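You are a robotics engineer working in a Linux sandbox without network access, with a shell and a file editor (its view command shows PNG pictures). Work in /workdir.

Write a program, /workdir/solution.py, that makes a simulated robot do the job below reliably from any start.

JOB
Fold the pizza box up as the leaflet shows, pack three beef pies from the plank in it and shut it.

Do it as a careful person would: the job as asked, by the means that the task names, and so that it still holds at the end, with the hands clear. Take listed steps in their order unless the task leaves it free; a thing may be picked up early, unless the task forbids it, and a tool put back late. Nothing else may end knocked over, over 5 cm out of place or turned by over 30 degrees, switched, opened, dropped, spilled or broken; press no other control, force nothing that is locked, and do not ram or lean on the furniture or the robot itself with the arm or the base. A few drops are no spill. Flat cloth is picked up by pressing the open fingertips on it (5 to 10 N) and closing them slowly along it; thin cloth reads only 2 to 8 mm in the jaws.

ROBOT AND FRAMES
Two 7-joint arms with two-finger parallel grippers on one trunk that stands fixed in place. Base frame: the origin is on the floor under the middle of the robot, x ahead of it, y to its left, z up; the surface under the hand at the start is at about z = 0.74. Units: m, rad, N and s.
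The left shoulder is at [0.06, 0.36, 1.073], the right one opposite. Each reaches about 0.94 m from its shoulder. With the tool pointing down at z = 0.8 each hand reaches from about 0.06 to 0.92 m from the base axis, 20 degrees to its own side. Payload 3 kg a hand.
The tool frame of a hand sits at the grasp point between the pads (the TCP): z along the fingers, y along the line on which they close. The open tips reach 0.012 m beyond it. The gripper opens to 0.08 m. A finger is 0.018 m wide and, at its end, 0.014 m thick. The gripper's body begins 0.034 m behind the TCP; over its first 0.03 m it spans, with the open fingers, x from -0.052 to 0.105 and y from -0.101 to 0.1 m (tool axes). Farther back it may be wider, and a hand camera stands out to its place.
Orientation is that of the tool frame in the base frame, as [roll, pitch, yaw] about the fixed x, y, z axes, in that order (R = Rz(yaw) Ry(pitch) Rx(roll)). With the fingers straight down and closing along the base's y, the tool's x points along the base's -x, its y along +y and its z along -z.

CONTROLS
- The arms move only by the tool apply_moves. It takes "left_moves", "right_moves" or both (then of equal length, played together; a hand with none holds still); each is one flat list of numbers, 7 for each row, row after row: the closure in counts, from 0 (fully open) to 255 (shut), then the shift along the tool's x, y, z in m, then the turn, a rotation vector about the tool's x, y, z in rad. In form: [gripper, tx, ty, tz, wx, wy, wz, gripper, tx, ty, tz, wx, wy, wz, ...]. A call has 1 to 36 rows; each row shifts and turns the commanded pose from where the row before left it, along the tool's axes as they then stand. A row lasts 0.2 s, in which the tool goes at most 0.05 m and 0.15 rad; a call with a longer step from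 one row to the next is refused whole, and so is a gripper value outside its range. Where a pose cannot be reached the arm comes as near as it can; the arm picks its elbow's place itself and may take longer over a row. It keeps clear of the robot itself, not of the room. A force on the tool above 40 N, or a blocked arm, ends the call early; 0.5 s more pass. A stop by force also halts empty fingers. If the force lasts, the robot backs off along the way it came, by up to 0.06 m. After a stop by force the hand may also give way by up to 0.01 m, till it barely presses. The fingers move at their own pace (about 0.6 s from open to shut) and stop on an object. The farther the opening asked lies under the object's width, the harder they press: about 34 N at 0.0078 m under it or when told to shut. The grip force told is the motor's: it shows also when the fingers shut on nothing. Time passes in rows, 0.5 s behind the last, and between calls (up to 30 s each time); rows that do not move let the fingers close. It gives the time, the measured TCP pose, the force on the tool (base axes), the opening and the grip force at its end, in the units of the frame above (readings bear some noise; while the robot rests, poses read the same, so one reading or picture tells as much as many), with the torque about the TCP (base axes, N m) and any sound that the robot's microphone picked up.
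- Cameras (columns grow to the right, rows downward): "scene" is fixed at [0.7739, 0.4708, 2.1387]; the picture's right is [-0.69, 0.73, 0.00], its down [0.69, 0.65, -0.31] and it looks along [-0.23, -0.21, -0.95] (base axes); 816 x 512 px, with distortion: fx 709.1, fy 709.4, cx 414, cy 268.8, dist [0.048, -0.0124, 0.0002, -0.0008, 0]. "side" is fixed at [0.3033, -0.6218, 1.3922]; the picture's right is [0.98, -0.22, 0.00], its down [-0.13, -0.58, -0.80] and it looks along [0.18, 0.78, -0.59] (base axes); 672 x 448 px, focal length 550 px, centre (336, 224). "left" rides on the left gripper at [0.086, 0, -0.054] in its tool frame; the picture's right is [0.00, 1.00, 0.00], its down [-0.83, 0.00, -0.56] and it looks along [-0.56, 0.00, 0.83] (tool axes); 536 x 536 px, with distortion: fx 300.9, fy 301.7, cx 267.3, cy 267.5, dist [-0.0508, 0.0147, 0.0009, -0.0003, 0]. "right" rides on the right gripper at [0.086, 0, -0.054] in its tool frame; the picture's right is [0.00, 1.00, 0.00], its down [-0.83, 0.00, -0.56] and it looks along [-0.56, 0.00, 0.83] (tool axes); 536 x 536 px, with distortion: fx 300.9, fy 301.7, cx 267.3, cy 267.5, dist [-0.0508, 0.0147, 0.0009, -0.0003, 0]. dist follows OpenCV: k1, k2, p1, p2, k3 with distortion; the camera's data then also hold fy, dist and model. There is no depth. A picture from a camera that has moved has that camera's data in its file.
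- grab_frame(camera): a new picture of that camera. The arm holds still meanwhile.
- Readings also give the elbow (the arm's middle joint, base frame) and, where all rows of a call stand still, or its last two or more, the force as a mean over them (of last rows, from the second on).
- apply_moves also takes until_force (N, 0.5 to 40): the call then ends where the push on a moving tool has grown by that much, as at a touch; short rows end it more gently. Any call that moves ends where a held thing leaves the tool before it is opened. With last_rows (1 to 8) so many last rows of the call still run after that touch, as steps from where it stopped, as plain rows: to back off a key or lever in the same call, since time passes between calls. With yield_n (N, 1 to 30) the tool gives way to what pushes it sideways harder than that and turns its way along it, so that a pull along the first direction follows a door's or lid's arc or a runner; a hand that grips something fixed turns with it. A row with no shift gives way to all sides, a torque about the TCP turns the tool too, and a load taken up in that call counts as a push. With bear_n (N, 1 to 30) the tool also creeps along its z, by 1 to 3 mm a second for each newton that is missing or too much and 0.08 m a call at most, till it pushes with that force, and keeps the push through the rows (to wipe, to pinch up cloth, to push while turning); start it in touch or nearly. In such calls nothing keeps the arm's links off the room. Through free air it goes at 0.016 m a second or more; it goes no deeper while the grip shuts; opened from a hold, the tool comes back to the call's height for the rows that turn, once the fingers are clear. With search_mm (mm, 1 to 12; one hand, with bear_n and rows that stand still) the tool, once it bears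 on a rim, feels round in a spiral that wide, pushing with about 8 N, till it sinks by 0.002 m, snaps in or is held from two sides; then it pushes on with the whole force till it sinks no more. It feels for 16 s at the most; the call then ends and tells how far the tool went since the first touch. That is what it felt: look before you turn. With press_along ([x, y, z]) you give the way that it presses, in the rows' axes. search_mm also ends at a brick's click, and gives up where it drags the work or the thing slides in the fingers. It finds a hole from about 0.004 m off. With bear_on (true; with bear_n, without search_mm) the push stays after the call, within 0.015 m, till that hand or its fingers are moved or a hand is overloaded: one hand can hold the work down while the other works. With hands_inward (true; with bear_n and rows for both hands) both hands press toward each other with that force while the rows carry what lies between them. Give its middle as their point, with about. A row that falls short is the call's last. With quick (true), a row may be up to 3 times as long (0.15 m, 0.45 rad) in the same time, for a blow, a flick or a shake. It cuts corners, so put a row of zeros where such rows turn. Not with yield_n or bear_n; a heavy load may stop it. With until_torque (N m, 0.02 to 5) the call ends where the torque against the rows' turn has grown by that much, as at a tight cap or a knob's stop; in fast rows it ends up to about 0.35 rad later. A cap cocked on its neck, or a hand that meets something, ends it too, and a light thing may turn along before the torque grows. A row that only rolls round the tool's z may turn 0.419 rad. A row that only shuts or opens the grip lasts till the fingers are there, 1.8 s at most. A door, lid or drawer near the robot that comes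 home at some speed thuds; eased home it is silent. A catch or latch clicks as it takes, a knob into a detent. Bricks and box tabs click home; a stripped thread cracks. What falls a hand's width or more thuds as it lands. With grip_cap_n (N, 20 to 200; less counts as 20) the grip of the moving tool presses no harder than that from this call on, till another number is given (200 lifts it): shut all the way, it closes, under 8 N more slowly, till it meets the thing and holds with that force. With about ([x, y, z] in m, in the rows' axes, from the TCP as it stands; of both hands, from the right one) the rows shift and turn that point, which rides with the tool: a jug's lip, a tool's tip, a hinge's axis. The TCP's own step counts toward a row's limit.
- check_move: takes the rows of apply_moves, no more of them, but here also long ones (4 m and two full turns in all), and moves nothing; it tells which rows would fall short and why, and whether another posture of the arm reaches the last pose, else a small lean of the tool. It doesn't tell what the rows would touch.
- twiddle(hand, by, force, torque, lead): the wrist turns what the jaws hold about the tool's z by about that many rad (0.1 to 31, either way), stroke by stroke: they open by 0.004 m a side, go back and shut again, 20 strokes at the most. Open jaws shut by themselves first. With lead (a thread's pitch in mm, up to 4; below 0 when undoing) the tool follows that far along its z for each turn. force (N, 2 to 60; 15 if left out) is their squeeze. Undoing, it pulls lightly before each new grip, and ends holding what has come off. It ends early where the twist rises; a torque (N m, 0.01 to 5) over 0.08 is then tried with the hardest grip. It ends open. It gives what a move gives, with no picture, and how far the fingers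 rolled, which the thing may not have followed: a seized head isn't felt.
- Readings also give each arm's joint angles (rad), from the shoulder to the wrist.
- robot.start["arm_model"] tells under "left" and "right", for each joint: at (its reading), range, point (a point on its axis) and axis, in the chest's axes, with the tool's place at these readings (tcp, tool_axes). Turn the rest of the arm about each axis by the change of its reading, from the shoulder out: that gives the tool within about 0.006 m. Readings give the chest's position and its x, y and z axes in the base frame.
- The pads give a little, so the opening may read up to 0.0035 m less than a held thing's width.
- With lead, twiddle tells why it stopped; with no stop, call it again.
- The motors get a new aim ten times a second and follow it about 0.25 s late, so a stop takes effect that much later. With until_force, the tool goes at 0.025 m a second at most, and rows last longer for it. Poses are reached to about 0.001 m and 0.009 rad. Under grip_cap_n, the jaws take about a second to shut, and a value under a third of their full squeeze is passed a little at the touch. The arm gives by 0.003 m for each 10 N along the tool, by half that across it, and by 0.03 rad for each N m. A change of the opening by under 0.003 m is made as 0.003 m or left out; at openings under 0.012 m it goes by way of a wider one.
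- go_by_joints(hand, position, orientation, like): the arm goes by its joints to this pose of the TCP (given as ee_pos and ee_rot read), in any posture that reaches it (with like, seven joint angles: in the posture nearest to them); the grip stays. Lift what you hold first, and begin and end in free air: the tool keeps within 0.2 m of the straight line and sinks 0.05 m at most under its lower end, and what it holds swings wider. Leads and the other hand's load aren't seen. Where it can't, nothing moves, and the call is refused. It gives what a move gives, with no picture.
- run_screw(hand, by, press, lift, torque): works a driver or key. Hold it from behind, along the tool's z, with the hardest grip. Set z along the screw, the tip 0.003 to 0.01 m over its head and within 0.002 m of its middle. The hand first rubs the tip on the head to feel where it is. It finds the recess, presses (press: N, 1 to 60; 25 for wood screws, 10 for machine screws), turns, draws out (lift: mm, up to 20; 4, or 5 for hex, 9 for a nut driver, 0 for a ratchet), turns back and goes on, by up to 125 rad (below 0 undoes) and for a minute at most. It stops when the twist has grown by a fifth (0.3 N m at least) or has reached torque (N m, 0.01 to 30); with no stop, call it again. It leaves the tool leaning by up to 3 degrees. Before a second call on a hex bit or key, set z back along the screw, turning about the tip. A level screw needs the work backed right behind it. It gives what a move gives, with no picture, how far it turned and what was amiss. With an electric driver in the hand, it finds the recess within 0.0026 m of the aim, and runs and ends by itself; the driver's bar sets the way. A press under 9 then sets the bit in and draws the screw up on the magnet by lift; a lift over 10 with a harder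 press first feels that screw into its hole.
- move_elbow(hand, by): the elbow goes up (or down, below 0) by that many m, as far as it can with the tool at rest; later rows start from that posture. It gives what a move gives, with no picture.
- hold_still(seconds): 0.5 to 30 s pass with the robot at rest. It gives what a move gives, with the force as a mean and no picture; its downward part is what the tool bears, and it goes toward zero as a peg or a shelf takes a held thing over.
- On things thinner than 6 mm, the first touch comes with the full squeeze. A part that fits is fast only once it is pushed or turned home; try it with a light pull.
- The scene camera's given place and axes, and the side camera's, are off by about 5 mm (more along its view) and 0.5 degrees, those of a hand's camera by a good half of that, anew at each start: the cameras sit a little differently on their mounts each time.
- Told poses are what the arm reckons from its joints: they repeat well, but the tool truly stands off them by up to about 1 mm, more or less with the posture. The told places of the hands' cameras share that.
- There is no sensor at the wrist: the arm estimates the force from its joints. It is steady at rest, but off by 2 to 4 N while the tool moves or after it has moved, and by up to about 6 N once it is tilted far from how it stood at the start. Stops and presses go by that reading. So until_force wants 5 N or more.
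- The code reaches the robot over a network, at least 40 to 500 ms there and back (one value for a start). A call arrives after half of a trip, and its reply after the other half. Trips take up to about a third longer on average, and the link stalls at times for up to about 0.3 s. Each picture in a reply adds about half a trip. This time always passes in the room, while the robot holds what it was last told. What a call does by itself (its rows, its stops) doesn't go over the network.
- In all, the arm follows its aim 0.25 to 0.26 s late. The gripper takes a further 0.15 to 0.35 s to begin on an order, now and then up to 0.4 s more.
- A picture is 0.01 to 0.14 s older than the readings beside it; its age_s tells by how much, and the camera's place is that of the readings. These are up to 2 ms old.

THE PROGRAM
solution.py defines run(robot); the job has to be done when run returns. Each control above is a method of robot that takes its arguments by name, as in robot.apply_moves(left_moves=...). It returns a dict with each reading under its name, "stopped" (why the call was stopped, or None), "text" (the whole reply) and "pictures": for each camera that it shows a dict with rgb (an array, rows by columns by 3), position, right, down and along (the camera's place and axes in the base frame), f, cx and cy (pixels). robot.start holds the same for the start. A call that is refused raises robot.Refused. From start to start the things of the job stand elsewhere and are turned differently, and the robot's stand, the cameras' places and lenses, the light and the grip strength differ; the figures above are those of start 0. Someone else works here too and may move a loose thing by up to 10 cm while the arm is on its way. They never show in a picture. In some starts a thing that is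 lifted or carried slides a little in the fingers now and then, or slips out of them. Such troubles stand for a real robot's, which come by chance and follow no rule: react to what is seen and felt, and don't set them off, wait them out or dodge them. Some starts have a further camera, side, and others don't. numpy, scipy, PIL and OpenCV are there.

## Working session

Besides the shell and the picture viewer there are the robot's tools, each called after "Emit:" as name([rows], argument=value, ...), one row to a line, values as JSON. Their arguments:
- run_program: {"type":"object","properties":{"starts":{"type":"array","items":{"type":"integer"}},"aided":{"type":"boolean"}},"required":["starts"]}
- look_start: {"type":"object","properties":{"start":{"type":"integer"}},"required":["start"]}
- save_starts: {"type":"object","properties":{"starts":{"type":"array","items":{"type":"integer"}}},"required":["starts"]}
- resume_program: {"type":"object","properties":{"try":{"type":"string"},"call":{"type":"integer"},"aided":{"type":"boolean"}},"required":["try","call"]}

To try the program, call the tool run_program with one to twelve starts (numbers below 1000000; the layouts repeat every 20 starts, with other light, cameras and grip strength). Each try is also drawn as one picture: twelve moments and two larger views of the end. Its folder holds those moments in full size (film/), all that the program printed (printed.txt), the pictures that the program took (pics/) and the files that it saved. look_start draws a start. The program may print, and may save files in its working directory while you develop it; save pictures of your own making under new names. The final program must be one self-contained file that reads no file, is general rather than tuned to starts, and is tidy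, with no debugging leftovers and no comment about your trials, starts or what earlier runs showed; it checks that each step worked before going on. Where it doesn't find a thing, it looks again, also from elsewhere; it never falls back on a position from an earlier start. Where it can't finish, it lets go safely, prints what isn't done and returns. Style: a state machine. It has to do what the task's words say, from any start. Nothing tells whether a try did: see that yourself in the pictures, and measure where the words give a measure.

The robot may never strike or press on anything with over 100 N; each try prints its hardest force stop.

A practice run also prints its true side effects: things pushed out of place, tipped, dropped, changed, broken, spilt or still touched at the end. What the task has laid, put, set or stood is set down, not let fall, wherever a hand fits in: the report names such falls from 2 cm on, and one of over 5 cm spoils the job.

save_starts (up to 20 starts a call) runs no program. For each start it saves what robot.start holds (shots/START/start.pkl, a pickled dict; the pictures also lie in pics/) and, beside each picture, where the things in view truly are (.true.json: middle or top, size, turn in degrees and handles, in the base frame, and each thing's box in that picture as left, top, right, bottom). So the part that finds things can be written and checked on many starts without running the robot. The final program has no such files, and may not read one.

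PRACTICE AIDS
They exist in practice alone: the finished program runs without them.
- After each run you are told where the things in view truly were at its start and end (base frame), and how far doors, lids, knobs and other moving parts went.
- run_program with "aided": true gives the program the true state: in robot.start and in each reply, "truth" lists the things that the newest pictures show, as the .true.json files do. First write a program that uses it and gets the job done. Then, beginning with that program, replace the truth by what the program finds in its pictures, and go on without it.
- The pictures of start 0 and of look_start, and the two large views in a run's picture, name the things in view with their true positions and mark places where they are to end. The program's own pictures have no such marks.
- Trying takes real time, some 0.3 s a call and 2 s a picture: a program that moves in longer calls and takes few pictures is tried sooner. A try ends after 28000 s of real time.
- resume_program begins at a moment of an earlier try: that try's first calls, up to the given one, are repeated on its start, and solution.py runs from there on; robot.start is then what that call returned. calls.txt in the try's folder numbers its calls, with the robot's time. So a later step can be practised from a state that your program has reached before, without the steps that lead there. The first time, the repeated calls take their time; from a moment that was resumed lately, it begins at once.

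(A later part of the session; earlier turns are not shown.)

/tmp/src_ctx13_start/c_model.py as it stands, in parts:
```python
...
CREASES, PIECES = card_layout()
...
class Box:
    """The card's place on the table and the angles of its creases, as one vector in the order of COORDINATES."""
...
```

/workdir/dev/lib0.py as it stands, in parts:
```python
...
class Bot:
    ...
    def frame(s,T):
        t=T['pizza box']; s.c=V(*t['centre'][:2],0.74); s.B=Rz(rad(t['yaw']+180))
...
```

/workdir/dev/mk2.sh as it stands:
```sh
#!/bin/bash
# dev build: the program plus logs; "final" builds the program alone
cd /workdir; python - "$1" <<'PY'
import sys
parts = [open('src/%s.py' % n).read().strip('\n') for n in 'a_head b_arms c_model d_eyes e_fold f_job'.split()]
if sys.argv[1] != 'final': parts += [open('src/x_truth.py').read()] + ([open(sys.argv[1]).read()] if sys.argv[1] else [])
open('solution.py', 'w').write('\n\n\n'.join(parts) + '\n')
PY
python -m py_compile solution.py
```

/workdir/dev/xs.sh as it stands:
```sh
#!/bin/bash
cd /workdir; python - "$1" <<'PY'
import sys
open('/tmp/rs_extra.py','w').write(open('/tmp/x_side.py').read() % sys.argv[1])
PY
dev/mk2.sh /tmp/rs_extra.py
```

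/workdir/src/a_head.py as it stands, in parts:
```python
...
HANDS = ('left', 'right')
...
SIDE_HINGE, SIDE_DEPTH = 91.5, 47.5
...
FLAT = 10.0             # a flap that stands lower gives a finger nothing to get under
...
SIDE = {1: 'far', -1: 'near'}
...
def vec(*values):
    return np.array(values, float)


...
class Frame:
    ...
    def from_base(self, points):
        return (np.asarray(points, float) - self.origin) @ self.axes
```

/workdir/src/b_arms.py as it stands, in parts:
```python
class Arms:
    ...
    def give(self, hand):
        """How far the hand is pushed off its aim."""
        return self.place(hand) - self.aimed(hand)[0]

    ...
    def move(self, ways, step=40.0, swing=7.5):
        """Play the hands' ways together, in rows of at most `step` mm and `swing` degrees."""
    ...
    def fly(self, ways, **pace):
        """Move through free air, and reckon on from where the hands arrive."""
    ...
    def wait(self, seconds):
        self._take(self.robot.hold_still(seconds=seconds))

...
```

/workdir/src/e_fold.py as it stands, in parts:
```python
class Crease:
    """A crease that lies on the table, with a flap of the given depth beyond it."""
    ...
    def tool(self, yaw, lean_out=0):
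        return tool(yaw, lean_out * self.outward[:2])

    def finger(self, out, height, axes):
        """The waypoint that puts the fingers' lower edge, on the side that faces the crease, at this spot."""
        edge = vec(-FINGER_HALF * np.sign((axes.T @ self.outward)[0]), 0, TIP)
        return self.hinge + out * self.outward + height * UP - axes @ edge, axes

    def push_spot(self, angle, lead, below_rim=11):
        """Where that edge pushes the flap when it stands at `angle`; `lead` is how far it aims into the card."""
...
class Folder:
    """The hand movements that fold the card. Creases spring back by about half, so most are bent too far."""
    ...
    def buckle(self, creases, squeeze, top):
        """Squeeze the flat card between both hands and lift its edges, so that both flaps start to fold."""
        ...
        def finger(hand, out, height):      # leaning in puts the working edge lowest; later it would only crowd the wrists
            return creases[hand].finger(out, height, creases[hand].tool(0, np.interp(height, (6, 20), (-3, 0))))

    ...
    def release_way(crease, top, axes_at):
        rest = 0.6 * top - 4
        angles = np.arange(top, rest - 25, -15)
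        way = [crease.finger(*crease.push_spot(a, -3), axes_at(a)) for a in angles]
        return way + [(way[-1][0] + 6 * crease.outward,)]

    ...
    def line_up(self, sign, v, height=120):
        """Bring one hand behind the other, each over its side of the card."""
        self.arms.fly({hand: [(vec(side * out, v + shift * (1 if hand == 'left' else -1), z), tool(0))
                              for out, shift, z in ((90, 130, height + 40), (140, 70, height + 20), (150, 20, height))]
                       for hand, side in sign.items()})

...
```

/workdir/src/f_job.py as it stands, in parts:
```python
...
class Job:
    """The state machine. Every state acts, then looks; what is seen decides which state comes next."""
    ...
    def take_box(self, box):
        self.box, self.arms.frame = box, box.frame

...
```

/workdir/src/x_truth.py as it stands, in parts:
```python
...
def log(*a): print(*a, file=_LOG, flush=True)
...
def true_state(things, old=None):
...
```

Emit:
resume_program(try="137_start213", call=37, aided=true)

```text
start 213: the program ran to its end; ended at 82 s after 10 calls; force stops 0; side effects: pz box right side is still touched; pz box left side is still touched; picture: runs/139_start213/film.png
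truly, at the start (base frame, m): pizza box middle [0.462, -0.012, 0.741], turned -177.0 degrees; beef pie middle [0.536, 0.319, 0.766], turned -100.0 degrees; pizza box inside top [0.462, -0.014, 0.743], turned -177.0 degrees; beef pie middle [0.343, 0.354, 0.766], turned -20.0 degrees; beef pie middle [0.438, 0.325, 0.766], turned -60.0 degrees; pizza box back wall middle [0.468, -0.133, 0.741], turned to -0.0 degrees (shut 90.0, open 0.0); pizza box left side middle [0.578, -0.006, 0.741], turned to 0.0 degrees (shut 90.0, open 0.0); pizza box left back ear middle [0.584, -0.126, 0.741], turned to 0.0 degrees (shut 90.0, open 0.0); pizza box right side middle [0.347, -0.018, 0.741], turned to 0.0 degrees (shut 90.0, open 0.0); pizza box right back ear middle [0.353, -0.138, 0.741], turned to 0.0 degrees (shut 90.0, open 0.0); pizza box lid middle [0.474, -0.248, 0.741], turned to 0.0 degrees (shut 90.0, open 0.0); pizza box front wall middle [0.456, 0.108, 0.741], turned to -0.0 degrees (shut 90.0, open 0.0); pizza box left lid wing middle [0.58, -0.246, 0.741], turned to 0.0 degrees (shut 90.0, open 0.0); pizza box left front ear middle [0.571, 0.116, 0.741], turned to -0.0 degrees (shut 90.0, open 0.0); pizza box wall top middle [0.455, 0.136, 0.741], turned to -0.0 degrees (shut 90.0, open 0.0); box leaflet middle [0.769, -0.042, 0.873], turned -85.0 degrees
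truly, at the end (base frame, m): pizza box middle [0.438, -0.019, 0.741], turned -180.0 degrees; beef pie middle [0.536, 0.319, 0.766], turned -100.0 degrees; pizza box inside top [0.438, -0.021, 0.743], turned -180.0 degrees; beef pie middle [0.343, 0.354, 0.766], turned -20.0 degrees; beef pie middle [0.438, 0.325, 0.766], turned -60.0 degrees; pizza box right side middle [0.364, -0.02, 0.759], turned to 135.2 degrees (shut 90.0, open 0.0); pizza box left side middle [0.512, -0.019, 0.758], turned to 136.2 degrees (shut 90.0, open 0.0); pizza box left back ear middle [0.513, -0.139, 0.759], turned to -1.4 degrees (shut 90.0, open 0.0); pizza box right front ear middle [0.363, 0.103, 0.759], turned to -0.5 degrees (shut 90.0, open 0.0); pizza box right back ear middle [0.364, -0.14, 0.759], turned to -0.6 degrees (shut 90.0, open 0.0); pizza box left front ear middle [0.512, 0.103, 0.759], turned to -1.4 degrees (shut 90.0, open 0.0); pizza box front wall middle [0.438, 0.101, 0.742], turned to 0.0 degrees (shut 90.0, open 0.0); pizza box back wall middle [0.439, -0.14, 0.741], turned to 0.0 degrees (shut 90.0, open 0.0); pizza box wall top middle [0.438, 0.129, 0.742], turned to -0.0 degrees (shut 90.0, open 0.0); pizza box inner wall middle [0.438, 0.156, 0.742], turned to -0.0 degrees (shut 90.0, open 0.0); pizza box left lid wing middle [0.545, -0.258, 0.742], turned to 0.0 degrees (shut 90.0, open 0.0)
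truly, parts that move: pizza box back wall turns from 90 (shut) to 0 (open) degrees: -0 at the start, -0.7 to -0 on the way, 0 at the end; pizza box left side turns from 90 (shut) to 0 (open) degrees: 0 at the start, 0 to 136.2 on the way, 136.2 at the end; pizza box left back ear turns from 90 (shut) to 0 (open) degrees: 0 at the start, -1.4 to 0 on the way, -1.4 at the end; pizza box right side turns from 90 (shut) to 0 (open) degrees: 0 at the start, 0 to 135.2 on the way, 135.2 at the end; pizza box right back ear turns from 90 (shut) to 0 (open) degrees: 0 at the start, -0.6 to 0 on the way, -0.6 at the end; pizza box lid turns from 90 (shut) to 0 (open) degrees: 0 at the start, 0 to 0.1 on the way, 0 at the end; pizza box front wall turns from 90 (shut) to 0 (open) degrees: -0 at the start, -0 to 0.1 on the way, 0 at the end; pizza box left lid wing turns from 90 (shut) to 0 (open) degrees: 0 at the start, 0 to 0 on the way, 0 at the end
```

```bash
cd /workdir; d=$(ls -d runs/* | tail -1); cat $d/log.txt $d/printed.txt| cut -c1-200
```

```text
[435.4 -19.6  -0.1   0.   -0.   -0.   -0.    0.    0.    0.    0.    0.1   0.    0.    0.    0.    0. ] {'below': 11, 'comp': 0.0, 'bias': 0.0, 'marks': [14, 55, 136]}
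  a=0 fS 12.5 nS 13.0 u -0.8 l e[0. 0.] F[ 0.2 -0.7] r e[0. 0.] F[0.5 0.9]
  a=55 fS 56.4 nS 47.9 u 2.8 l e[4.7 4.5] F[8.9 4.9] r e[-4.9 -0.3] F[-11.1   4.8]
  a=136 fS 136.1 nS 135.1 u 3.0 l e[3.4 3.9] F[4.4 5.9] r e[-1.3  1.1] F[-4.6  6.2]
```

```bash
cd /workdir; cat > solution.py <<'EOF'
import numpy as np
def run(robot):
    r = robot.grab_frame(camera='side') if 'side' in robot.start['pictures'] else robot.grab_frame(camera='scene')
    s = robot.start
    for h in ('left','right'): print(h, np.round(np.array(s[h+'_ee_pos'])*1000,1), np.round(s[h+'_ee_rot'],3), s[h+'_contact_force'])
    for t in r['truth']:
        if 'side' in t['name'] or t['name']=='pizza box': print(t['name'], np.round(np.array(t['centre'])*1000,1), t.get('now'), t.get('pivot'))
EOF
```

```text
(no output)
```

Emit:
resume_program(try="137_start213", call=44, aided=true)

```text
start 213: the program crashed; ended at 79 s after 1 calls; force stops 0; side effects: pz box right side is still touched; pz box left side is still touched; picture: runs/140_start213/film.png
truly, at the start (base frame, m): pizza box middle [0.462, -0.012, 0.741], turned -177.0 degrees; beef pie middle [0.536, 0.319, 0.766], turned -100.0 degrees; pizza box inside top [0.462, -0.014, 0.743], turned -177.0 degrees; beef pie middle [0.343, 0.354, 0.766], turned -20.0 degrees; beef pie middle [0.438, 0.325, 0.766], turned -60.0 degrees; pizza box back wall middle [0.468, -0.133, 0.741], turned to -0.0 degrees (shut 90.0, open 0.0); pizza box left side middle [0.578, -0.006, 0.741], turned to 0.0 degrees (shut 90.0, open 0.0); pizza box left back ear middle [0.584, -0.126, 0.741], turned to 0.0 degrees (shut 90.0, open 0.0); pizza box right side middle [0.347, -0.018, 0.741], turned to 0.0 degrees (shut 90.0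, open 0.0); pizza box right back ear middle [0.353, -0.138, 0.741], turned to 0.0 degrees (shut 90.0, open 0.0); pizza box lid middle [0.474, -0.248, 0.741], turned to 0.0 degrees (shut 90.0, open 0.0); pizza box front wall middle [0.456, 0.108, 0.741], turned to -0.0 degrees (shut 90.0, open 0.0); pizza box left lid wing middle [0.58, -0.246, 0.741], turned to 0.0 degrees (shut 90.0, open 0.0); pizza box left front ear middle [0.571, 0.116, 0.741], turned to -0.0 degrees (shut 90.0, open 0.0); pizza box wall top middle [0.455, 0.136, 0.741], turned to -0.0 degrees (shut 90.0, open 0.0); box leaflet middle [0.769, -0.042, 0.873], turned -85.0 degrees
truly, at the end (base frame, m): pizza box middle [0.439, -0.02, 0.741], turned 180.0 degrees; beef pie middle [0.536, 0.319, 0.766], turned -100.0 degrees; pizza box inside top [0.439, -0.022, 0.743], turned 180.0 degrees; beef pie middle [0.343, 0.354, 0.766], turned -20.0 degrees; beef pie middle [0.438, 0.325, 0.766], turned -60.0 degrees; pizza box left side middle [0.544, -0.02, 0.762], turned to 56.3 degrees (shut 90.0, open 0.0); pizza box right side middle [0.331, -0.02, 0.759], turned to 47.1 degrees (shut 90.0, open 0.0); pizza box left front ear middle [0.544, 0.102, 0.762], turned to 0.1 degrees (shut 90.0, open 0.0); pizza box right front ear middle [0.331, 0.102, 0.759], turned to 0.0 degrees (shut 90.0, open 0.0); pizza box right back ear middle [0.331, -0.141, 0.759], turned to 0.0 degrees (shut 90.0, open 0.0); pizza box left back ear middle [0.544, -0.141, 0.761], turned to 0.0 degrees (shut 90.0, open 0.0); pizza box front wall middle [0.439, 0.1, 0.742], turned to 0.1 degrees (shut 90.0, open 0.0); pizza box back wall middle [0.439, -0.141, 0.741], turned to 0.0 degrees (shut 90.0, open 0.0); box leaflet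 middle [0.769, -0.042, 0.873], turned -85.0 degrees; pizza box wall top middle [0.439, 0.128, 0.742], turned to -0.0 degrees (shut 90.0, open 0.0); pizza box inner wall middle [0.439, 0.155, 0.742], turned to -0.0 degrees (shut 90.0, open 0.0)
truly, parts that move: pizza box back wall turns from 90 (shut) to 0 (open) degrees: -0 at the start, -0.7 to -0 on the way, 0 at the end; pizza box left side turns from 90 (shut) to 0 (open) degrees: 0 at the start, 0 to 56.3 on the way, 56.3 at the end; pizza box left back ear turns from 90 (shut) to 0 (open) degrees: 0 at the start, 0 to 0 on the way, 0 at the end; pizza box right side turns from 90 (shut) to 0 (open) degrees: 0 at the start, 0 to 47.1 on the way, 47.1 at the end; pizza box right back ear turns from 90 (shut) to 0 (open) degrees: 0 at the start, 0 to 0 on the way, 0 at the end; pizza box lid turns from 90 (shut) to 0 (open) degrees: 0 at the start, 0 to 0 on the way, 0 at the end; pizza box front wall turns from 90 (shut) to 0 (open) degrees: -0 at the start, -0 to 0.2 on the way, 0.1 at the end; pizza box left lid wing turns from 90 (shut) to 0 (open) degrees: 0 at the start, 0 to 0 on the way, 0 at the end
left [566.6 -18.3 786. ] [-3.138  0.012  3.142] [9.2, 1.4, 6.1]
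right [304.7 -19.3 782.1] [-3.136 -0.007  3.141] [-14.8, -0.3, 7.0]
pizza box [439. -20. 741.] None None
Traceback (most recent call last):
  File "solution.py", line 7, in run
    if 'side' in t['name'] or t['name']=='pizza box': print(t['name'], np.round(np.array(t['centre'])*1000,1), t.get('now'), t.get('pivot'))
                                                                                         ~^^^^^^^^^^
KeyError: 'centre'
```

Emit:
resume_program(try="137_start213", call=45, aided=true)

```text
start 213: the program crashed; ended at 83 s after 1 calls; force stops 0; side effects: pz box right side is still touched; pz box left side is still touched; picture: runs/141_start213/film.png
truly, at the start (base frame, m): pizza box middle [0.462, -0.012, 0.741], turned -177.0 degrees; beef pie middle [0.536, 0.319, 0.766], turned -100.0 degrees; pizza box inside top [0.462, -0.014, 0.743], turned -177.0 degrees; beef pie middle [0.343, 0.354, 0.766], turned -20.0 degrees; beef pie middle [0.438, 0.325, 0.766], turned -60.0 degrees; pizza box back wall middle [0.468, -0.133, 0.741], turned to -0.0 degrees (shut 90.0, open 0.0); pizza box left side middle [0.578, -0.006, 0.741], turned to 0.0 degrees (shut 90.0, open 0.0); pizza box left back ear middle [0.584, -0.126, 0.741], turned to 0.0 degrees (shut 90.0, open 0.0); pizza box right side middle [0.347, -0.018, 0.741], turned to 0.0 degrees (shut 90.0, open 0.0); pizza box right back ear middle [0.353, -0.138, 0.741], turned to 0.0 degrees (shut 90.0, open 0.0); pizza box lid middle [0.474, -0.248, 0.741], turned to 0.0 degrees (shut 90.0, open 0.0); pizza box front wall middle [0.456, 0.108, 0.741], turned to -0.0 degrees (shut 90.0, open 0.0); pizza box left lid wing middle [0.58, -0.246, 0.741], turned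 to 0.0 degrees (shut 90.0, open 0.0); pizza box left front ear middle [0.571, 0.116, 0.741], turned to -0.0 degrees (shut 90.0, open 0.0); pizza box wall top middle [0.455, 0.136, 0.741], turned to -0.0 degrees (shut 90.0, open 0.0); box leaflet middle [0.769, -0.042, 0.873], turned -85.0 degrees
truly, at the end (base frame, m): pizza box middle [0.47, -0.022, 0.741], turned 180.0 degrees; beef pie middle [0.536, 0.319, 0.766], turned -100.0 degrees; pizza box inside top [0.47, -0.023, 0.743], turned 180.0 degrees; beef pie middle [0.343, 0.354, 0.766], turned -20.0 degrees; beef pie middle [0.438, 0.325, 0.766], turned -60.0 degrees; pizza box right side middle [0.372, -0.021, 0.765], turned to 74.7 degrees (shut 90.0, open 0.0); pizza box left side middle [0.542, -0.022, 0.755], turned to 145.1 degrees (shut 90.0, open 0.0); pizza box right front ear middle [0.373, 0.102, 0.765], turned to 0.0 degrees (shut 90.0, open 0.0); pizza box left front ear middle [0.547, 0.099, 0.762], turned to -15.8 degrees (shut 90.0, open 0.0); pizza box right back ear middle [0.371, -0.141, 0.765], turned to 0.0 degrees (shut 90.0, open 0.0); pizza box left back ear middle [0.545, -0.141, 0.761], turned to -16.0 degrees (shut 90.0, open 0.0); pizza box front wall middle [0.471, 0.099, 0.742], turned to 0.2 degrees (shut 90.0, open 0.0); pizza box back wall middle [0.469, -0.142, 0.741], turned to 0.1 degrees (shut 90.0, open 0.0); pizza box wall top middle [0.471, 0.127, 0.742], turned to -0.0 degrees (shut 90.0, open 0.0); pizza box inner wall middle [0.471, 0.154, 0.742], turned to -0.0 degrees (shut 90.0, open 0.0); box leaflet middle [0.769, -0.042, 0.873], turned -85.0 degrees
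truly, parts that move: pizza box back wall turns from 90 (shut) to 0 (open) degrees: -0 at the start, -0 to 0.1 on the way, 0.1 at the end; pizza box left side turns from 90 (shut) to 0 (open) degrees: 0 at the start, 0 to 145.1 on the way, 145.1 at the end; pizza box left back ear turns from 90 (shut) to 0 (open) degrees: 0 at the start, -16 to 0 on the way, -16 at the end; pizza box right side turns from 90 (shut) to 0 (open) degrees: 0 at the start, 0 to 74.7 on the way, 74.7 at the end; pizza box right back ear turns from 90 (shut) to 0 (open) degrees: 0 at the start, 0 to 0 on the way, 0 at the end; pizza box lid turns from 90 (shut) to 0 (open) degrees: 0 at the start, 0 to 0 on the way, 0 at the end; pizza box front wall turns from 90 (shut) to 0 (open) degrees: -0 at the start, -0 to 0.2 on the way, 0.2 at the end; pizza box left lid wing turns from 90 (shut) to 0 (open) degrees: 0 at the start, 0 to 0 on the way, 0 at the end
left [522.8 -19.3 784.3] [-3.141 -0.412  3.142] [16.3, -0.1, 16.8]
right [356.9 -18.9 779.1] [3.131 0.275 3.134] [-11.4, -3.9, 15.1]
pizza box [470. -22. 741.] None None
Traceback (most recent call last):
  File "solution.py", line 7, in run
    if 'side' in t['name'] or t['name']=='pizza box': print(t['name'], np.round(np.array(t['centre'])*1000,1), t.get('now'), t.get('pivot'))
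                                                                                         ~^^^^^^^^^^
KeyError: 'centre'
```

```bash
cd /workdir; for d in $(ls -d runs/* | tail -2); do cat $d/printed.txt| cut -c1-200; ls $d/pics; done
```

```text
left [566.6 -18.3 786. ] [-3.138  0.012  3.142] [9.2, 1.4, 6.1]
right [304.7 -19.3 782.1] [-3.136 -0.007  3.141] [-14.8, -0.3, 7.0]
pizza box [439. -20. 741.] None None
Traceback (most recent call last):
  File "solution.py", line 7, in run
    if 'side' in t['name'] or t['name']=='pizza box': print(t['name'], np.round(np.array(t['centre'])*1000,1), t.get('now'), t.get('pivot'))
                                                                                         ~^^^^^^^^^^
KeyError: 'centre'
058_scene.json
058_scene.png
left [522.8 -19.3 784.3] [-3.141 -0.412  3.142] [16.3, -0.1, 16.8]
right [356.9 -18.9 779.1] [3.131 0.275 3.134] [-11.4, -3.9, 15.1]
pizza box [470. -22. 741.] None None
Traceback (most recent call last):
  File "solution.py", line 7, in run
    if 'side' in t['name'] or t['name']=='pizza box': print(t['name'], np.round(np.array(t['centre'])*1000,1), t.get('now'), t.get('pivot'))
                                                                                         ~^^^^^^^^^^
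KeyError: 'centre'
061_scene.json
061_scene.png
```

```bash
cd /workdir; cat > /tmp/x_side.py <<'EOF'

import os, glob as _g
VARS = %s
_k = 0
while True:
    try: os.mkdir('/tmp/var_%%d' %% _k); break
    except FileExistsError: _k += 1
VAR = dict(dict(regrip=True, deep=14, below=11, comp=1.8, bias=0.0, top=136), **VARS[_k %% len(VARS)])
def _fold_sides(self, angle):
    arms, top, sign = self.arms, VAR['top'], {'left': 1, 'right': -1}
    creases = {hand: Crease((s * SIDE_HINGE, 0), (s, 0), SIDE_DEPTH) for hand, s in sign.items()}
    leans = {hand: partial(self.over_wall, crease) for hand, crease in creases.items()}
    stands = {hand: angle[SIDE[s] + ' side'] for hand, s in sign.items()}
    self.line_up(sign, 0)
    if min(stands.values()) < FLAT:
        self.buckle(creases, 11.7, 40)
        stands = dict.fromkeys(HANDS, 14)
    def spot(hand, a, start, second):
        c = creases[hand]
        out, h = c.push_spot(a, np.interp(a, (start, start + 14), (1, 3)), VAR['below'])
        if second and a < 90: h += np.interp(a, (20, 60), (8, VAR['below'])) - np.interp(a, (start, 90), (VAR['deep'], VAR['below']))
        h += sign[hand] * (VAR['bias'] - VAR['comp']) * np.interp(a, (start, start + 14, 100, 136), (0, 1, 1, 0))
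        return c.finger(out, h, leans[hand](a))
    def report(a1):
        st = true_state(arms.reply.get('truth', []))
        log('  a=%%d' %% a1, 'fS %%.1f nS %%.1f' %% (st.angle['far side'], st.angle['near side']), 'u %%.1f' %% (arms.frame.from_base(st.frame.origin)[0] if st.frame else 99),
            *['%%s e%%s F%%s' %% (h[0], arms.give(h)[::2], vec(*arms.reply[h+'_contact_force'])[::2]) for h in HANDS])
    arms.fly({hand: crease.finger(SIDE_DEPTH + 7, crease.push_spot(stands[hand], 0)[1], tool(0)) + (40,) for hand, crease in creases.items()})
    arms.move({hand: [spot(hand, a, 14, False) for a in np.linspace(14, 55, 7)] for hand in HANDS}); report(55)
    if VAR['regrip']:
        arms.fly({hand: [c.finger(*c.push_spot(a, -3), tool(0)) for a in (50, 38, 27)] + [(spot(hand, 27, 27, True)[0] + 6 * c.outward,)] * 2 for hand, c in creases.items()}); report(27)
        arms.move({hand: [spot(hand, a, 27, True) for a in np.linspace(27, top, int((top - 27) / 6) + 2)] for hand in HANDS})
    else:
        arms.move({hand: [spot(hand, a, 14, False) for a in np.linspace(55, top, int((top - 55) / 6) + 2)[1:]] for hand in HANDS})
    report(top)
    if top == 136:
        arms.wait(7)
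        arms.fly({hand: self.release_way(crease, top, leans[hand]) for hand, crease in creases.items()}); report(0)
    raise SystemExit
Folder.fold_sides = _fold_sides
def _look(self):
    st = true_state(self.arms.reply['truth'], getattr(self, '_st', None)); self._st = st
    self.take_box(Box(np.r_[st.frame.origin[:2], st.frame.heading, [st.angle[k] for k in CREASES]]))
def _find(self):
    self.calibrated = True; self.work_x = 435.0; _look(self); log(self.box.state[:3], VAR)
    self.arms.fly({'left': (vec(20, 60, 200), tool(0)), 'right': (vec(20, -230, 200), tool(0))})
Job.find = _find; Job.look = _look
EOF
rm -rf /tmp/var_*; dev/xs.sh "[dict(regrip=False, comp=0, top=100), dict(top=100), dict(top=100, bias=3), dict(top=100, bias=-3), dict(), dict(bias=4)]"
```

```text
(no output)
```

Emit:
run_program(starts=[13,33,53,73,93,113], aided=true)

```text
start 13: the program ran to its end; ended at 44 s after 18 calls; force stops 0; side effects: none; picture: runs/142_start13/film.png
truly, at the start (base frame, m): pizza box middle [0.462, -0.012, 0.741], turned -177.0 degrees; beef pie middle [0.536, 0.318, 0.766], turned -100.0 degrees; pizza box inside top [0.462, -0.014, 0.743], turned -177.0 degrees; beef pie middle [0.344, 0.354, 0.766], turned -20.0 degrees; beef pie middle [0.438, 0.324, 0.766], turned -60.0 degrees; plank middle [0.439, 0.33, 0.746], turned 80.0 degrees; pizza box right side middle [0.347, -0.018, 0.741], turned to 0.0 degrees (shut 90.0, open 0.0); pizza box back wall middle [0.468, -0.133, 0.741], turned to -0.0 degrees (shut 90.0, open 0.0); pizza box right back ear middle [0.353, -0.138, 0.741], turned to 0.0 degrees (shut 90.0, open 0.0); pizza box front wall middle [0.456, 0.108, 0.741], turned to -0.0 degrees (shut 90.0, open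 0.0); pizza box right front ear middle [0.341, 0.104, 0.741], turned to -0.0 degrees (shut 90.0, open 0.0); pizza box left side middle [0.578, -0.007, 0.741], turned to 0.0 degrees (shut 90.0, open 0.0); pizza box wall top middle [0.455, 0.136, 0.741], turned to -0.0 degrees (shut 90.0, open 0.0); pizza box left back ear middle [0.584, -0.127, 0.741], turned to 0.0 degrees (shut 90.0, open 0.0); pizza box inner wall middle [0.453, 0.162, 0.741], turned to 0.0 degrees (shut 90.0, open 0.0); pizza box lid middle [0.474, -0.248, 0.741], turned to 0.0 degrees (shut 90.0, open 0.0)
truly, at the end (base frame, m): pizza box middle [0.494, -0.021, 0.742], turned 179.0 degrees; beef pie middle [0.536, 0.318, 0.766], turned -100.0 degrees; pizza box inside top [0.494, -0.023, 0.743], turned 179.0 degrees; beef pie middle [0.344, 0.354, 0.766], turned -20.0 degrees; beef pie middle [0.438, 0.324, 0.766], turned -60.0 degrees; pizza box left side middle [0.595, -0.022, 0.764], turned to 65.9 degrees (shut 90.0, open 0.0); pizza box right side middle [0.379, -0.02, 0.749], turned to 18.7 degrees (shut 90.0, open 0.0); pizza box left front ear middle [0.597, 0.1, 0.763], turned to -1.0 degrees (shut 90.0, open 0.0); pizza box left back ear middle [0.594, -0.142, 0.763], turned to -1.3 degrees (shut 90.0, open 0.0); pizza box front wall middle [0.495, 0.1, 0.742], turned to 0.0 degrees (shut 90.0, open 0.0); pizza box right back ear middle [0.378, -0.14, 0.749], turned to -0.0 degrees (shut 90.0, open 0.0); pizza box right front ear middle [0.381, 0.103, 0.749], turned to -0.0 degrees (shut 90.0, open 0.0); pizza box back wall middle [0.492, -0.142, 0.742], turned to -0.1 degrees (shut 90.0, open 0.0); pizza box wall top middle [0.495, 0.127, 0.742], turned to -0.0 degrees (shut 90.0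, open 0.0); pizza box inner wall middle [0.496, 0.154, 0.742], turned to -0.0 degrees (shut 90.0, open 0.0); box leaflet middle [0.769, -0.043, 0.873], turned -85.0 degrees
truly, parts that move: pizza box right side turns from 90 (shut) to 0 (open) degrees: 0 at the start, 0 to 45.1 on the way, 18.7 at the end; pizza box back wall turns from 90 (shut) to 0 (open) degrees: -0 at the start, -0.6 to -0 on the way, -0.1 at the end; pizza box right back ear turns from 90 (shut) to 0 (open) degrees: 0 at the start, 0 to 0 on the way, -0 at the end; pizza box front wall turns from 90 (shut) to 0 (open) degrees: -0 at the start, -0 to -0 on the way, 0 at the end; pizza box right front ear turns from 90 (shut) to 0 (open) degrees: -0 at the start, -0 to -0 on the way, -0 at the end; pizza box left side turns from 90 (shut) to 0 (open) degrees: 0 at the start, 0 to 65.9 on the way, 65.9 at the end; pizza box wall top turns from 90 (shut) to 0 (open) degrees: -0 at the start, -0 to -0 on the way, -0 at the end; pizza box left back ear turns from 90 (shut) to 0 (open) degrees: 0 at the start, -1.3 to 0 on the way, -1.3 at the end

start 33: the program ran to its end; ended at 46 s after 18 calls; force stops 0; side effects: none; picture: runs/142_start33/film.png
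truly, at the start (base frame, m): pizza box middle [0.462, -0.012, 0.741], turned -177.0 degrees; beef pie middle [0.536, 0.319, 0.766], turned -100.0 degrees; pizza box inside top [0.462, -0.014, 0.743], turned -177.0 degrees; beef pie middle [0.343, 0.354, 0.766], turned -20.0 degrees; beef pie middle [0.438, 0.325, 0.766], turned -60.0 degrees; plank middle [0.439, 0.33, 0.746], turned 80.0 degrees; pizza box left side middle [0.578, -0.006, 0.741], turned to 0.0 degrees (shut 90.0, open 0.0); pizza box left back ear middle [0.584, -0.126, 0.741], turned to 0.0 degrees (shut 90.0, open 0.0); box leaflet middle [0.769, -0.042, 0.873], turned -85.0 degrees; pizza box back wall middle [0.468, -0.133, 0.741], turned to -0.0 degrees (shut 90.0, open 0.0); pizza box left front ear middle [0.571, 0.116, 0.741], turned to -0.0 degrees (shut 90.0, open 0.0); pizza box front wall middle [0.456, 0.108, 0.741], turned to -0.0 degrees (shut 90.0, open 0.0); pizza box wall top middle [0.455, 0.136, 0.741], turned to -0.0 degrees (shut 90.0, open 0.0); pizza box right side middle [0.347, -0.018, 0.741], turned to 0.0 degrees (shut 90.0, open 0.0); pizza box inner wall middle [0.453, 0.163, 0.741], turned to 0.0 degrees (shut 90.0, open 0.0); pizza box right back ear middle [0.353, -0.138, 0.741], turned to 0.0 degrees (shut 90.0, open 0.0)
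truly, at the end (base frame, m): pizza box middle [0.433, -0.02, 0.742], turned 180.0 degrees; beef pie middle [0.536, 0.319, 0.766], turned -100.0 degrees; pizza box inside top [0.433, -0.021, 0.743], turned 180.0 degrees; beef pie middle [0.343, 0.354, 0.766], turned -20.0 degrees; beef pie middle [0.438, 0.325, 0.766], turned -60.0 degrees; pizza box right side middle [0.338, -0.019, 0.765], turned to 82.4 degrees (shut 90.0, open 0.0); pizza box left side middle [0.529, -0.02, 0.765], turned to 77.9 degrees (shut 90.0, open 0.0); pizza box right front ear middle [0.338, 0.103, 0.765], turned to -0.8 degrees (shut 90.0, open 0.0); pizza box right back ear middle [0.338, -0.14, 0.765], turned to -0.7 degrees (shut 90.0, open 0.0); pizza box left front ear middle [0.529, 0.103, 0.765], turned to 0.1 degrees (shut 90.0, open 0.0); pizza box left back ear middle [0.529, -0.14, 0.765], turned to 0.0 degrees (shut 90.0, open 0.0); pizza box front wall middle [0.433, 0.101, 0.742], turned to 0.0 degrees (shut 90.0, open 0.0); pizza box back wall middle [0.433, -0.14, 0.742], turned to -0.0 degrees (shut 90.0, open 0.0); box leaflet middle [0.769, -0.042, 0.873], turned -85.0 degrees; pizza box wall top middle [0.433, 0.129, 0.742], turned to 0.0 degrees (shut 90.0, open 0.0); pizza box inner wall middle [0.433, 0.156, 0.742], turned to 0.0 degrees (shut 90.0, open 0.0)
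truly, parts that move: pizza box left side turns from 90 (shut) to 0 (open) degrees: 0 at the start, 0 to 132.9 on the way, 77.9 at the end; pizza box left back ear turns from 90 (shut) to 0 (open) degrees: 0 at the start, 0 to 0 on the way, 0 at the end; pizza box back wall turns from 90 (shut) to 0 (open) degrees: -0 at the start, -0.7 to -0 on the way, -0 at the end; pizza box left front ear turns from 90 (shut) to 0 (open) degrees: -0 at the start, -0 to 0.1 on the way, 0.1 at the end; pizza box front wall turns from 90 (shut) to 0 (open) degrees: -0 at the start, -0 to 0.1 on the way, 0 at the end; pizza box wall top turns from 90 (shut) to 0 (open) degrees: -0 at the start, -0 to -0 on the way, 0 at the end; pizza box right side turns from 90 (shut) to 0 (open) degrees: 0 at the start, 0 to 140 on the way, 82.4 at the end; pizza box inner wall turns from 90 (shut) to 0 (open) degrees: 0 at the start, 0 to 0 on the way, 0 at the end

start 53: the program ran to its end; ended at 35 s after 16 calls; force stops 0; side effects: pz box right side is still touched; pz box left side is still touched; picture: runs/142_start53/film.png
truly, at the start (base frame, m): pizza box middle [0.462, -0.012, 0.741], turned -177.0 degrees; beef pie middle [0.536, 0.319, 0.766], turned -100.0 degrees; pizza box inside top [0.462, -0.014, 0.743], turned -177.0 degrees; beef pie middle [0.343, 0.354, 0.766], turned -20.0 degrees; beef pie middle [0.438, 0.325, 0.766], turned -60.0 degrees; pizza box back wall middle [0.468, -0.133, 0.741], turned to -0.0 degrees (shut 90.0, open 0.0); pizza box left back ear middle [0.584, -0.126, 0.741], turned to 0.0 degrees (shut 90.0, open 0.0); pizza box left side middle [0.578, -0.006, 0.741], turned to 0.0 degrees (shut 90.0, open 0.0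); plank middle [0.439, 0.33, 0.746], turned 80.0 degrees; pizza box right back ear middle [0.353, -0.138, 0.741], turned to 0.0 degrees (shut 90.0, open 0.0); pizza box right side middle [0.347, -0.018, 0.741], turned to 0.0 degrees (shut 90.0, open 0.0); pizza box lid middle [0.474, -0.248, 0.741], turned to 0.0 degrees (shut 90.0, open 0.0); pizza box front wall middle [0.456, 0.108, 0.741], turned to -0.0 degrees (shut 90.0, open 0.0); pizza box left lid wing middle [0.58, -0.246, 0.741], turned to 0.0 degrees (shut 90.0, open 0.0); box leaflet middle [0.769, -0.042, 0.873], turned -85.0 degrees; pizza box left front ear middle [0.571, 0.116, 0.741], turned to -0.0 degrees (shut 90.0, open 0.0)
truly, at the end (base frame, m): pizza box middle [0.424, -0.019, 0.746], turned -180.0 degrees; beef pie middle [0.536, 0.319, 0.766], turned -100.0 degrees; pizza box inside top [0.424, -0.02, 0.747], turned -180.0 degrees; beef pie middle [0.343, 0.354, 0.766], turned -20.0 degrees; beef pie middle [0.438, 0.325, 0.766], turned -60.0 degrees; pizza box left side middle [0.519, -0.019, 0.771], turned to 79.9 degrees (shut 90.0, open 0.0); pizza box right side middle [0.344, -0.019, 0.765], turned to 119.6 degrees (shut 90.0, open 0.0); pizza box right back ear middle [0.344, -0.139, 0.764], turned to 0.0 degrees (shut 90.0, open 0.0); pizza box left back ear middle [0.519, -0.139, 0.77], turned to 0.0 degrees (shut 90.0, open 0.0); pizza box left front ear middle [0.519, 0.103, 0.773], turned to 0.3 degrees (shut 90.0, open 0.0); pizza box right front ear middle [0.344, 0.103, 0.766], turned to 0.0 degrees (shut 90.0, open 0.0); pizza box back wall middle [0.424, -0.14, 0.744], turned to 0.0 degrees (shut 90.0, open 0.0); pizza box front wall middle [0.424, 0.102, 0.747],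 turned to 0.1 degrees (shut 90.0, open 0.0); pizza box wall top middle [0.424, 0.129, 0.747], turned to -0.0 degrees (shut 90.0, open 0.0); pizza box inner wall middle [0.424, 0.156, 0.748], turned to -0.0 degrees (shut 90.0, open 0.0); box leaflet middle [0.769, -0.042, 0.873], turned -85.0 degrees
truly, parts that move: pizza box back wall turns from 90 (shut) to 0 (open) degrees: -0 at the start, -0.7 to -0 on the way, 0 at the end; pizza box left back ear turns from 90 (shut) to 0 (open) degrees: 0 at the start, 0 to 0 on the way, 0 at the end; pizza box left side turns from 90 (shut) to 0 (open) degrees: 0 at the start, 0 to 80 on the way, 79.9 at the end; pizza box right back ear turns from 90 (shut) to 0 (open) degrees: 0 at the start, 0 to 0 on the way, 0 at the end; pizza box right side turns from 90 (shut) to 0 (open) degrees: 0 at the start, 0 to 119.6 on the way, 119.6 at the end; pizza box lid turns from 90 (shut) to 0 (open) degrees: 0 at the start, 0 to 0 on the way, 0 at the end; pizza box front wall turns from 90 (shut) to 0 (open) degrees: -0 at the start, -0 to 0.1 on the way, 0.1 at the end; pizza box left lid wing turns from 90 (shut) to 0 (open) degrees: 0 at the start, 0 to 0 on the way, 0 at the end

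start 73: the program ran to its end; ended at 33 s after 16 calls; force stops 0; side effects: pz box right side is still touched; pz box left side is still touched; picture: runs/142_start73/film.png
truly, at the start (base frame, m): pizza box middle [0.462, -0.012, 0.741], turned -177.0 degrees; beef pie middle [0.536, 0.318, 0.766], turned -100.0 degrees; pizza box inside top [0.462, -0.014, 0.743], turned -177.0 degrees; beef pie middle [0.344, 0.354, 0.766], turned -20.0 degrees; beef pie middle [0.438, 0.324, 0.766], turned -60.0 degrees; box leaflet middle [0.769, -0.043, 0.873], turned -85.0 degrees; pizza box left side middle [0.578, -0.007, 0.741], turned to 0.0 degrees (shut 90.0, open 0.0); pizza box left back ear middle [0.584, -0.127, 0.741], turned to 0.0 degrees (shut 90.0, open 0.0); pizza box left front ear middle [0.571, 0.116, 0.741], turned to -0.0 degrees (shut 90.0, open 0.0); pizza box back wall middle [0.468, -0.133, 0.741], turned to -0.0 degrees (shut 90.0, open 0.0); pizza box front wall middle [0.456, 0.108, 0.741], turned to -0.0 degrees (shut 90.0, open 0.0); pizza box left lid wing middle [0.58, -0.246, 0.741], turned to 0.0 degrees (shut 90.0, open 0.0); plank middle [0.439, 0.33, 0.746], turned 80.0 degrees; pizza box wall top middle [0.455, 0.136, 0.741], turned to -0.0 degrees (shut 90.0, open 0.0); pizza box inner wall middle [0.453, 0.162, 0.741], turned to 0.0 degrees (shut 90.0, open 0.0); pizza box lid middle [0.474, -0.248, 0.741], turned to 0.0 degrees (shut 90.0, open 0.0)
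truly, at the end (base frame, m): pizza box middle [0.475, -0.018, 0.746], turned 180.0 degrees; beef pie middle [0.536, 0.318, 0.766], turned -100.0 degrees; pizza box inside top [0.475, -0.02, 0.748], turned 180.0 degrees; beef pie middle [0.438, 0.324, 0.766], turned -60.0 degrees; pizza box right side middle [0.367, -0.018, 0.769], turned to 44.3 degrees (shut 90.0, open 0.0); pizza box left side middle [0.55, -0.018, 0.759], turned to 136.0 degrees (shut 90.0, open 0.0); pizza box right back ear middle [0.367, -0.138, 0.768], turned to 0.1 degrees (shut 90.0, open 0.0); pizza box left back ear middle [0.55, -0.138, 0.76], turned to -1.7 degrees (shut 90.0, open 0.0); pizza box right front ear middle [0.367, 0.105, 0.768], turned to 0.0 degrees (shut 90.0, open 0.0); pizza box left front ear middle [0.551, 0.104, 0.76], turned to -1.4 degrees (shut 90.0, open 0.0); pizza box back wall middle [0.474, -0.139, 0.746], turned to 0.3 degrees (shut 90.0, open 0.0); pizza box front wall middle [0.475, 0.103, 0.746], turned to 0.1 degrees (shut 90.0, open 0.0); pizza box wall top middle [0.475, 0.13, 0.746], turned to -0.0 degrees (shut 90.0, open 0.0); pizza box inner wall middle [0.475, 0.157, 0.746], turned to -0.0 degrees (shut 90.0, open 0.0); box leaflet middle [0.769, -0.043, 0.873], turned -85.0 degrees; pizza box right lid wing middle [0.369, -0.257, 0.753], turned to 0.0 degrees (shut 90.0, open 0.0)
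truly, parts that move: pizza box left side turns from 90 (shut) to 0 (open) degrees: 0 at the start, 0 to 136 on the way, 136 at the end; pizza box left back ear turns from 90 (shut) to 0 (open) degrees: 0 at the start, -1.7 to 0.1 on the way, -1.7 at the end; pizza box left front ear turns from 90 (shut) to 0 (open) degrees: -0 at the start, -1.4 to 0.4 on the way, -1.4 at the end; pizza box back wall turns from 90 (shut) to 0 (open) degrees: -0 at the start, -0.7 to 0.3 on the way, 0.3 at the end; pizza box front wall turns from 90 (shut) to 0 (open) degrees: -0 at the start, -0 to 0.1 on the way, 0.1 at the end; pizza box left lid wing turns from 90 (shut) to 0 (open) degrees: 0 at the start, 0 to 0 on the way, 0 at the end; pizza box wall top turns from 90 (shut) to 0 (open) degrees: -0 at the start, -0 to -0 on the way, -0 at the end; pizza box inner wall turns from 90 (shut) to 0 (open) degrees: 0 at the start, 0 to 0 on the way, -0 at the end

start 93: the program ran to its end; ended at 33 s after 15 calls; force stops 0; side effects: pz box right side is still touched; pz box left side is still touched; picture: runs/142_start93/film.png
truly, at the start (base frame, m): pizza box middle [0.462, -0.012, 0.741], turned -177.0 degrees; beef pie middle [0.536, 0.319, 0.766], turned -100.0 degrees; pizza box inside top [0.462, -0.014, 0.743], turned -177.0 degrees; beef pie middle [0.343, 0.354, 0.766], turned -20.0 degrees; beef pie middle [0.438, 0.325, 0.766], turned -60.0 degrees; pizza box left side middle [0.578, -0.006, 0.741], turned to 0.0 degrees (shut 90.0, open 0.0); pizza box front wall middle [0.456, 0.108, 0.741], turned to -0.0 degrees (shut 90.0, open 0.0); plank middle [0.439, 0.33, 0.746], turned 80.0 degrees; pizza box wall top middle [0.455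, 0.136, 0.741], turned to -0.0 degrees (shut 90.0, open 0.0); pizza box left front ear middle [0.571, 0.116, 0.741], turned to -0.0 degrees (shut 90.0, open 0.0); pizza box right side middle [0.347, -0.018, 0.741], turned to 0.0 degrees (shut 90.0, open 0.0); pizza box back wall middle [0.468, -0.133, 0.741], turned to -0.0 degrees (shut 90.0, open 0.0); pizza box inner wall middle [0.453, 0.163, 0.741], turned to 0.0 degrees (shut 90.0, open 0.0); pizza box right front ear middle [0.341, 0.104, 0.741], turned to -0.0 degrees (shut 90.0, open 0.0); pizza box left back ear middle [0.584, -0.126, 0.741], turned to 0.0 degrees (shut 90.0, open 0.0); box leaflet middle [0.769, -0.042, 0.873], turned -85.0 degrees
truly, at the end (base frame, m): pizza box middle [0.437, -0.019, 0.742], turned -180.0 degrees; beef pie middle [0.536, 0.319, 0.766], turned -100.0 degrees; pizza box inside top [0.437, -0.021, 0.743], turned -180.0 degrees; beef pie middle [0.343, 0.354, 0.766], turned -20.0 degrees; beef pie middle [0.438, 0.325, 0.766], turned -60.0 degrees; pizza box right side middle [0.349, -0.019, 0.765], turned to 98.8 degrees (shut 90.0, open 0.0); pizza box left side middle [0.523, -0.019, 0.765], turned to 103.8 degrees (shut 90.0, open 0.0); pizza box left back ear middle [0.523, -0.139, 0.765], turned to 0.0 degrees (shut 90.0, open 0.0); pizza box right back ear middle [0.349, -0.139, 0.765], turned to 0.0 degrees (shut 90.0, open 0.0); pizza box right front ear middle [0.349, 0.103, 0.765], turned to -0.0 degrees (shut 90.0, open 0.0); pizza box left front ear middle [0.523, 0.103, 0.765], turned to 0.2 degrees (shut 90.0, open 0.0); pizza box back wall middle [0.437, -0.14, 0.742], turned to -0.0 degrees (shut 90.0, open 0.0); pizza box front wall middle [0.437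, 0.102, 0.742], turned to 0.1 degrees (shut 90.0, open 0.0); pizza box wall top middle [0.437, 0.129, 0.742], turned to -0.0 degrees (shut 90.0, open 0.0); pizza box inner wall middle [0.437, 0.156, 0.742], turned to -0.0 degrees (shut 90.0, open 0.0); box leaflet middle [0.769, -0.042, 0.873], turned -85.0 degrees
truly, parts that move: pizza box left side turns from 90 (shut) to 0 (open) degrees: 0 at the start, 0 to 103.8 on the way, 103.8 at the end; pizza box front wall turns from 90 (shut) to 0 (open) degrees: -0 at the start, -0 to 0.1 on the way, 0.1 at the end; pizza box wall top turns from 90 (shut) to 0 (open) degrees: -0 at the start, -0 to -0 on the way, -0 at the end; pizza box left front ear turns from 90 (shut) to 0 (open) degrees: -0 at the start, -0 to 0.8 on the way, 0.2 at the end; pizza box right side turns from 90 (shut) to 0 (open) degrees: 0 at the start, 0 to 98.8 on the way, 98.8 at the end; pizza box back wall turns from 90 (shut) to 0 (open) degrees: -0 at the start, -0.7 to -0 on the way, -0 at the end; pizza box inner wall turns from 90 (shut) to 0 (open) degrees: 0 at the start, 0 to 0 on the way, -0 at the end; pizza box right front ear turns from 90 (shut) to 0 (open) degrees: -0 at the start, -0 to -0 on the way, -0 at the end

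start 113: the program ran to its end; ended at 36 s after 16 calls; force stops 0; side effects: none; picture: runs/142_start113/film.png
truly, at the start (base frame, m): pizza box middle [0.462, -0.012, 0.741], turned -177.0 degrees; beef pie middle [0.536, 0.318, 0.766], turned -100.0 degrees; pizza box inside top [0.462, -0.014, 0.743], turned -177.0 degrees; beef pie middle [0.344, 0.354, 0.766], turned -20.0 degrees; beef pie middle [0.438, 0.324, 0.766], turned -60.0 degrees; plank middle [0.439, 0.33, 0.746], turned 80.0 degrees; pizza box right side middle [0.347, -0.018, 0.741], turned to 0.0 degrees (shut 90.0, open 0.0); pizza box back wall middle [0.468, -0.133, 0.741], turned to -0.0 degrees (shut 90.0, open 0.0); pizza box right back ear middle [0.353, -0.138, 0.741], turned to 0.0 degrees (shut 90.0, open 0.0); pizza box inner wall middle [0.453, 0.162, 0.741], turned to 0.0 degrees (shut 90.0, open 0.0); pizza box front wall middle [0.456, 0.108, 0.741], turned to -0.0 degrees (shut 90.0, open 0.0); pizza box right front ear middle [0.341, 0.104, 0.741], turned to -0.0 degrees (shut 90.0, open 0.0); pizza box wall top middle [0.455, 0.136, 0.741], turned to -0.0 degrees (shut 90.0, open 0.0); pizza box left side middle [0.578, -0.007, 0.741], turned to 0.0 degrees (shut 90.0, open 0.0); pizza box left back ear middle [0.584, -0.127, 0.741], turned to 0.0 degrees (shut 90.0, open 0.0); pizza box lid middle [0.474, -0.248, 0.741], turned to 0.0 degrees (shut 90.0, open 0.0)
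truly, at the end (base frame, m): pizza box middle [0.385, -0.02, 0.742], turned -179.0 degrees; beef pie middle [0.536, 0.318, 0.766], turned -100.0 degrees; pizza box inside top [0.386, -0.022, 0.743], turned -179.0 degrees; beef pie middle [0.344, 0.354, 0.766], turned -20.0 degrees; beef pie middle [0.438, 0.324, 0.766], turned -60.0 degrees; pizza box left side middle [0.5, -0.018, 0.75], turned to 19.6 degrees (shut 90.0, open 0.0); pizza box right side middle [0.283, -0.021, 0.763], turned to 64.0 degrees (shut 90.0, open 0.0); pizza box left back ear middle [0.501, -0.139, 0.75], turned to 0.0 degrees (shut 90.0, open 0.0); pizza box left front ear middle [0.498, 0.104, 0.75], turned to -0.1 degrees (shut 90.0, open 0.0); pizza box front wall middle [0.384, 0.101, 0.742], turned to 0.1 degrees (shut 90.0, open 0.0); pizza box right front ear middle [0.282, 0.101, 0.763], turned to 0.0 degrees (shut 90.0, open 0.0); pizza box right back ear middle [0.285, -0.141, 0.763], turned to -1.0 degrees (shut 90.0, open 0.0); pizza box back wall middle [0.387, -0.141, 0.742], turned to -0.1 degrees (shut 90.0, open 0.0); pizza box wall top middle [0.384, 0.128, 0.742], turned to -0.1 degrees (shut 90.0, open 0.0); pizza box inner wall middle [0.383, 0.155, 0.742], turned to -0.0 degrees (shut 90.0, open 0.0); box leaflet middle [0.769, -0.043, 0.873], turned -85.0 degrees
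truly, parts that move: pizza box right side turns from 90 (shut) to 0 (open) degrees: 0 at the start, 0 to 64.1 on the way, 64 at the end; pizza box back wall turns from 90 (shut) to 0 (open) degrees: -0 at the start, -0.6 to -0 on the way, -0.1 at the end; pizza box right back ear turns from 90 (shut) to 0 (open) degrees: 0 at the start, -1 to 0 on the way, -1 at the end; pizza box inner wall turns from 90 (shut) to 0 (open) degrees: 0 at the start, 0 to 0 on the way, -0 at the end; pizza box front wall turns from 90 (shut) to 0 (open) degrees: -0 at the start, -0 to 0.2 on the way, 0.1 at the end; pizza box right front ear turns from 90 (shut) to 0 (open) degrees: -0 at the start, -0 to -0 on the way, 0 at the end; pizza box wall top turns from 90 (shut) to 0 (open) degrees: -0 at the start, -0.1 to -0 on the way, -0.1 at the end; pizza box left side turns from 90 (shut) to 0 (open) degrees: 0 at the start, 0 to 45.5 on the way, 19.6 at the end
```

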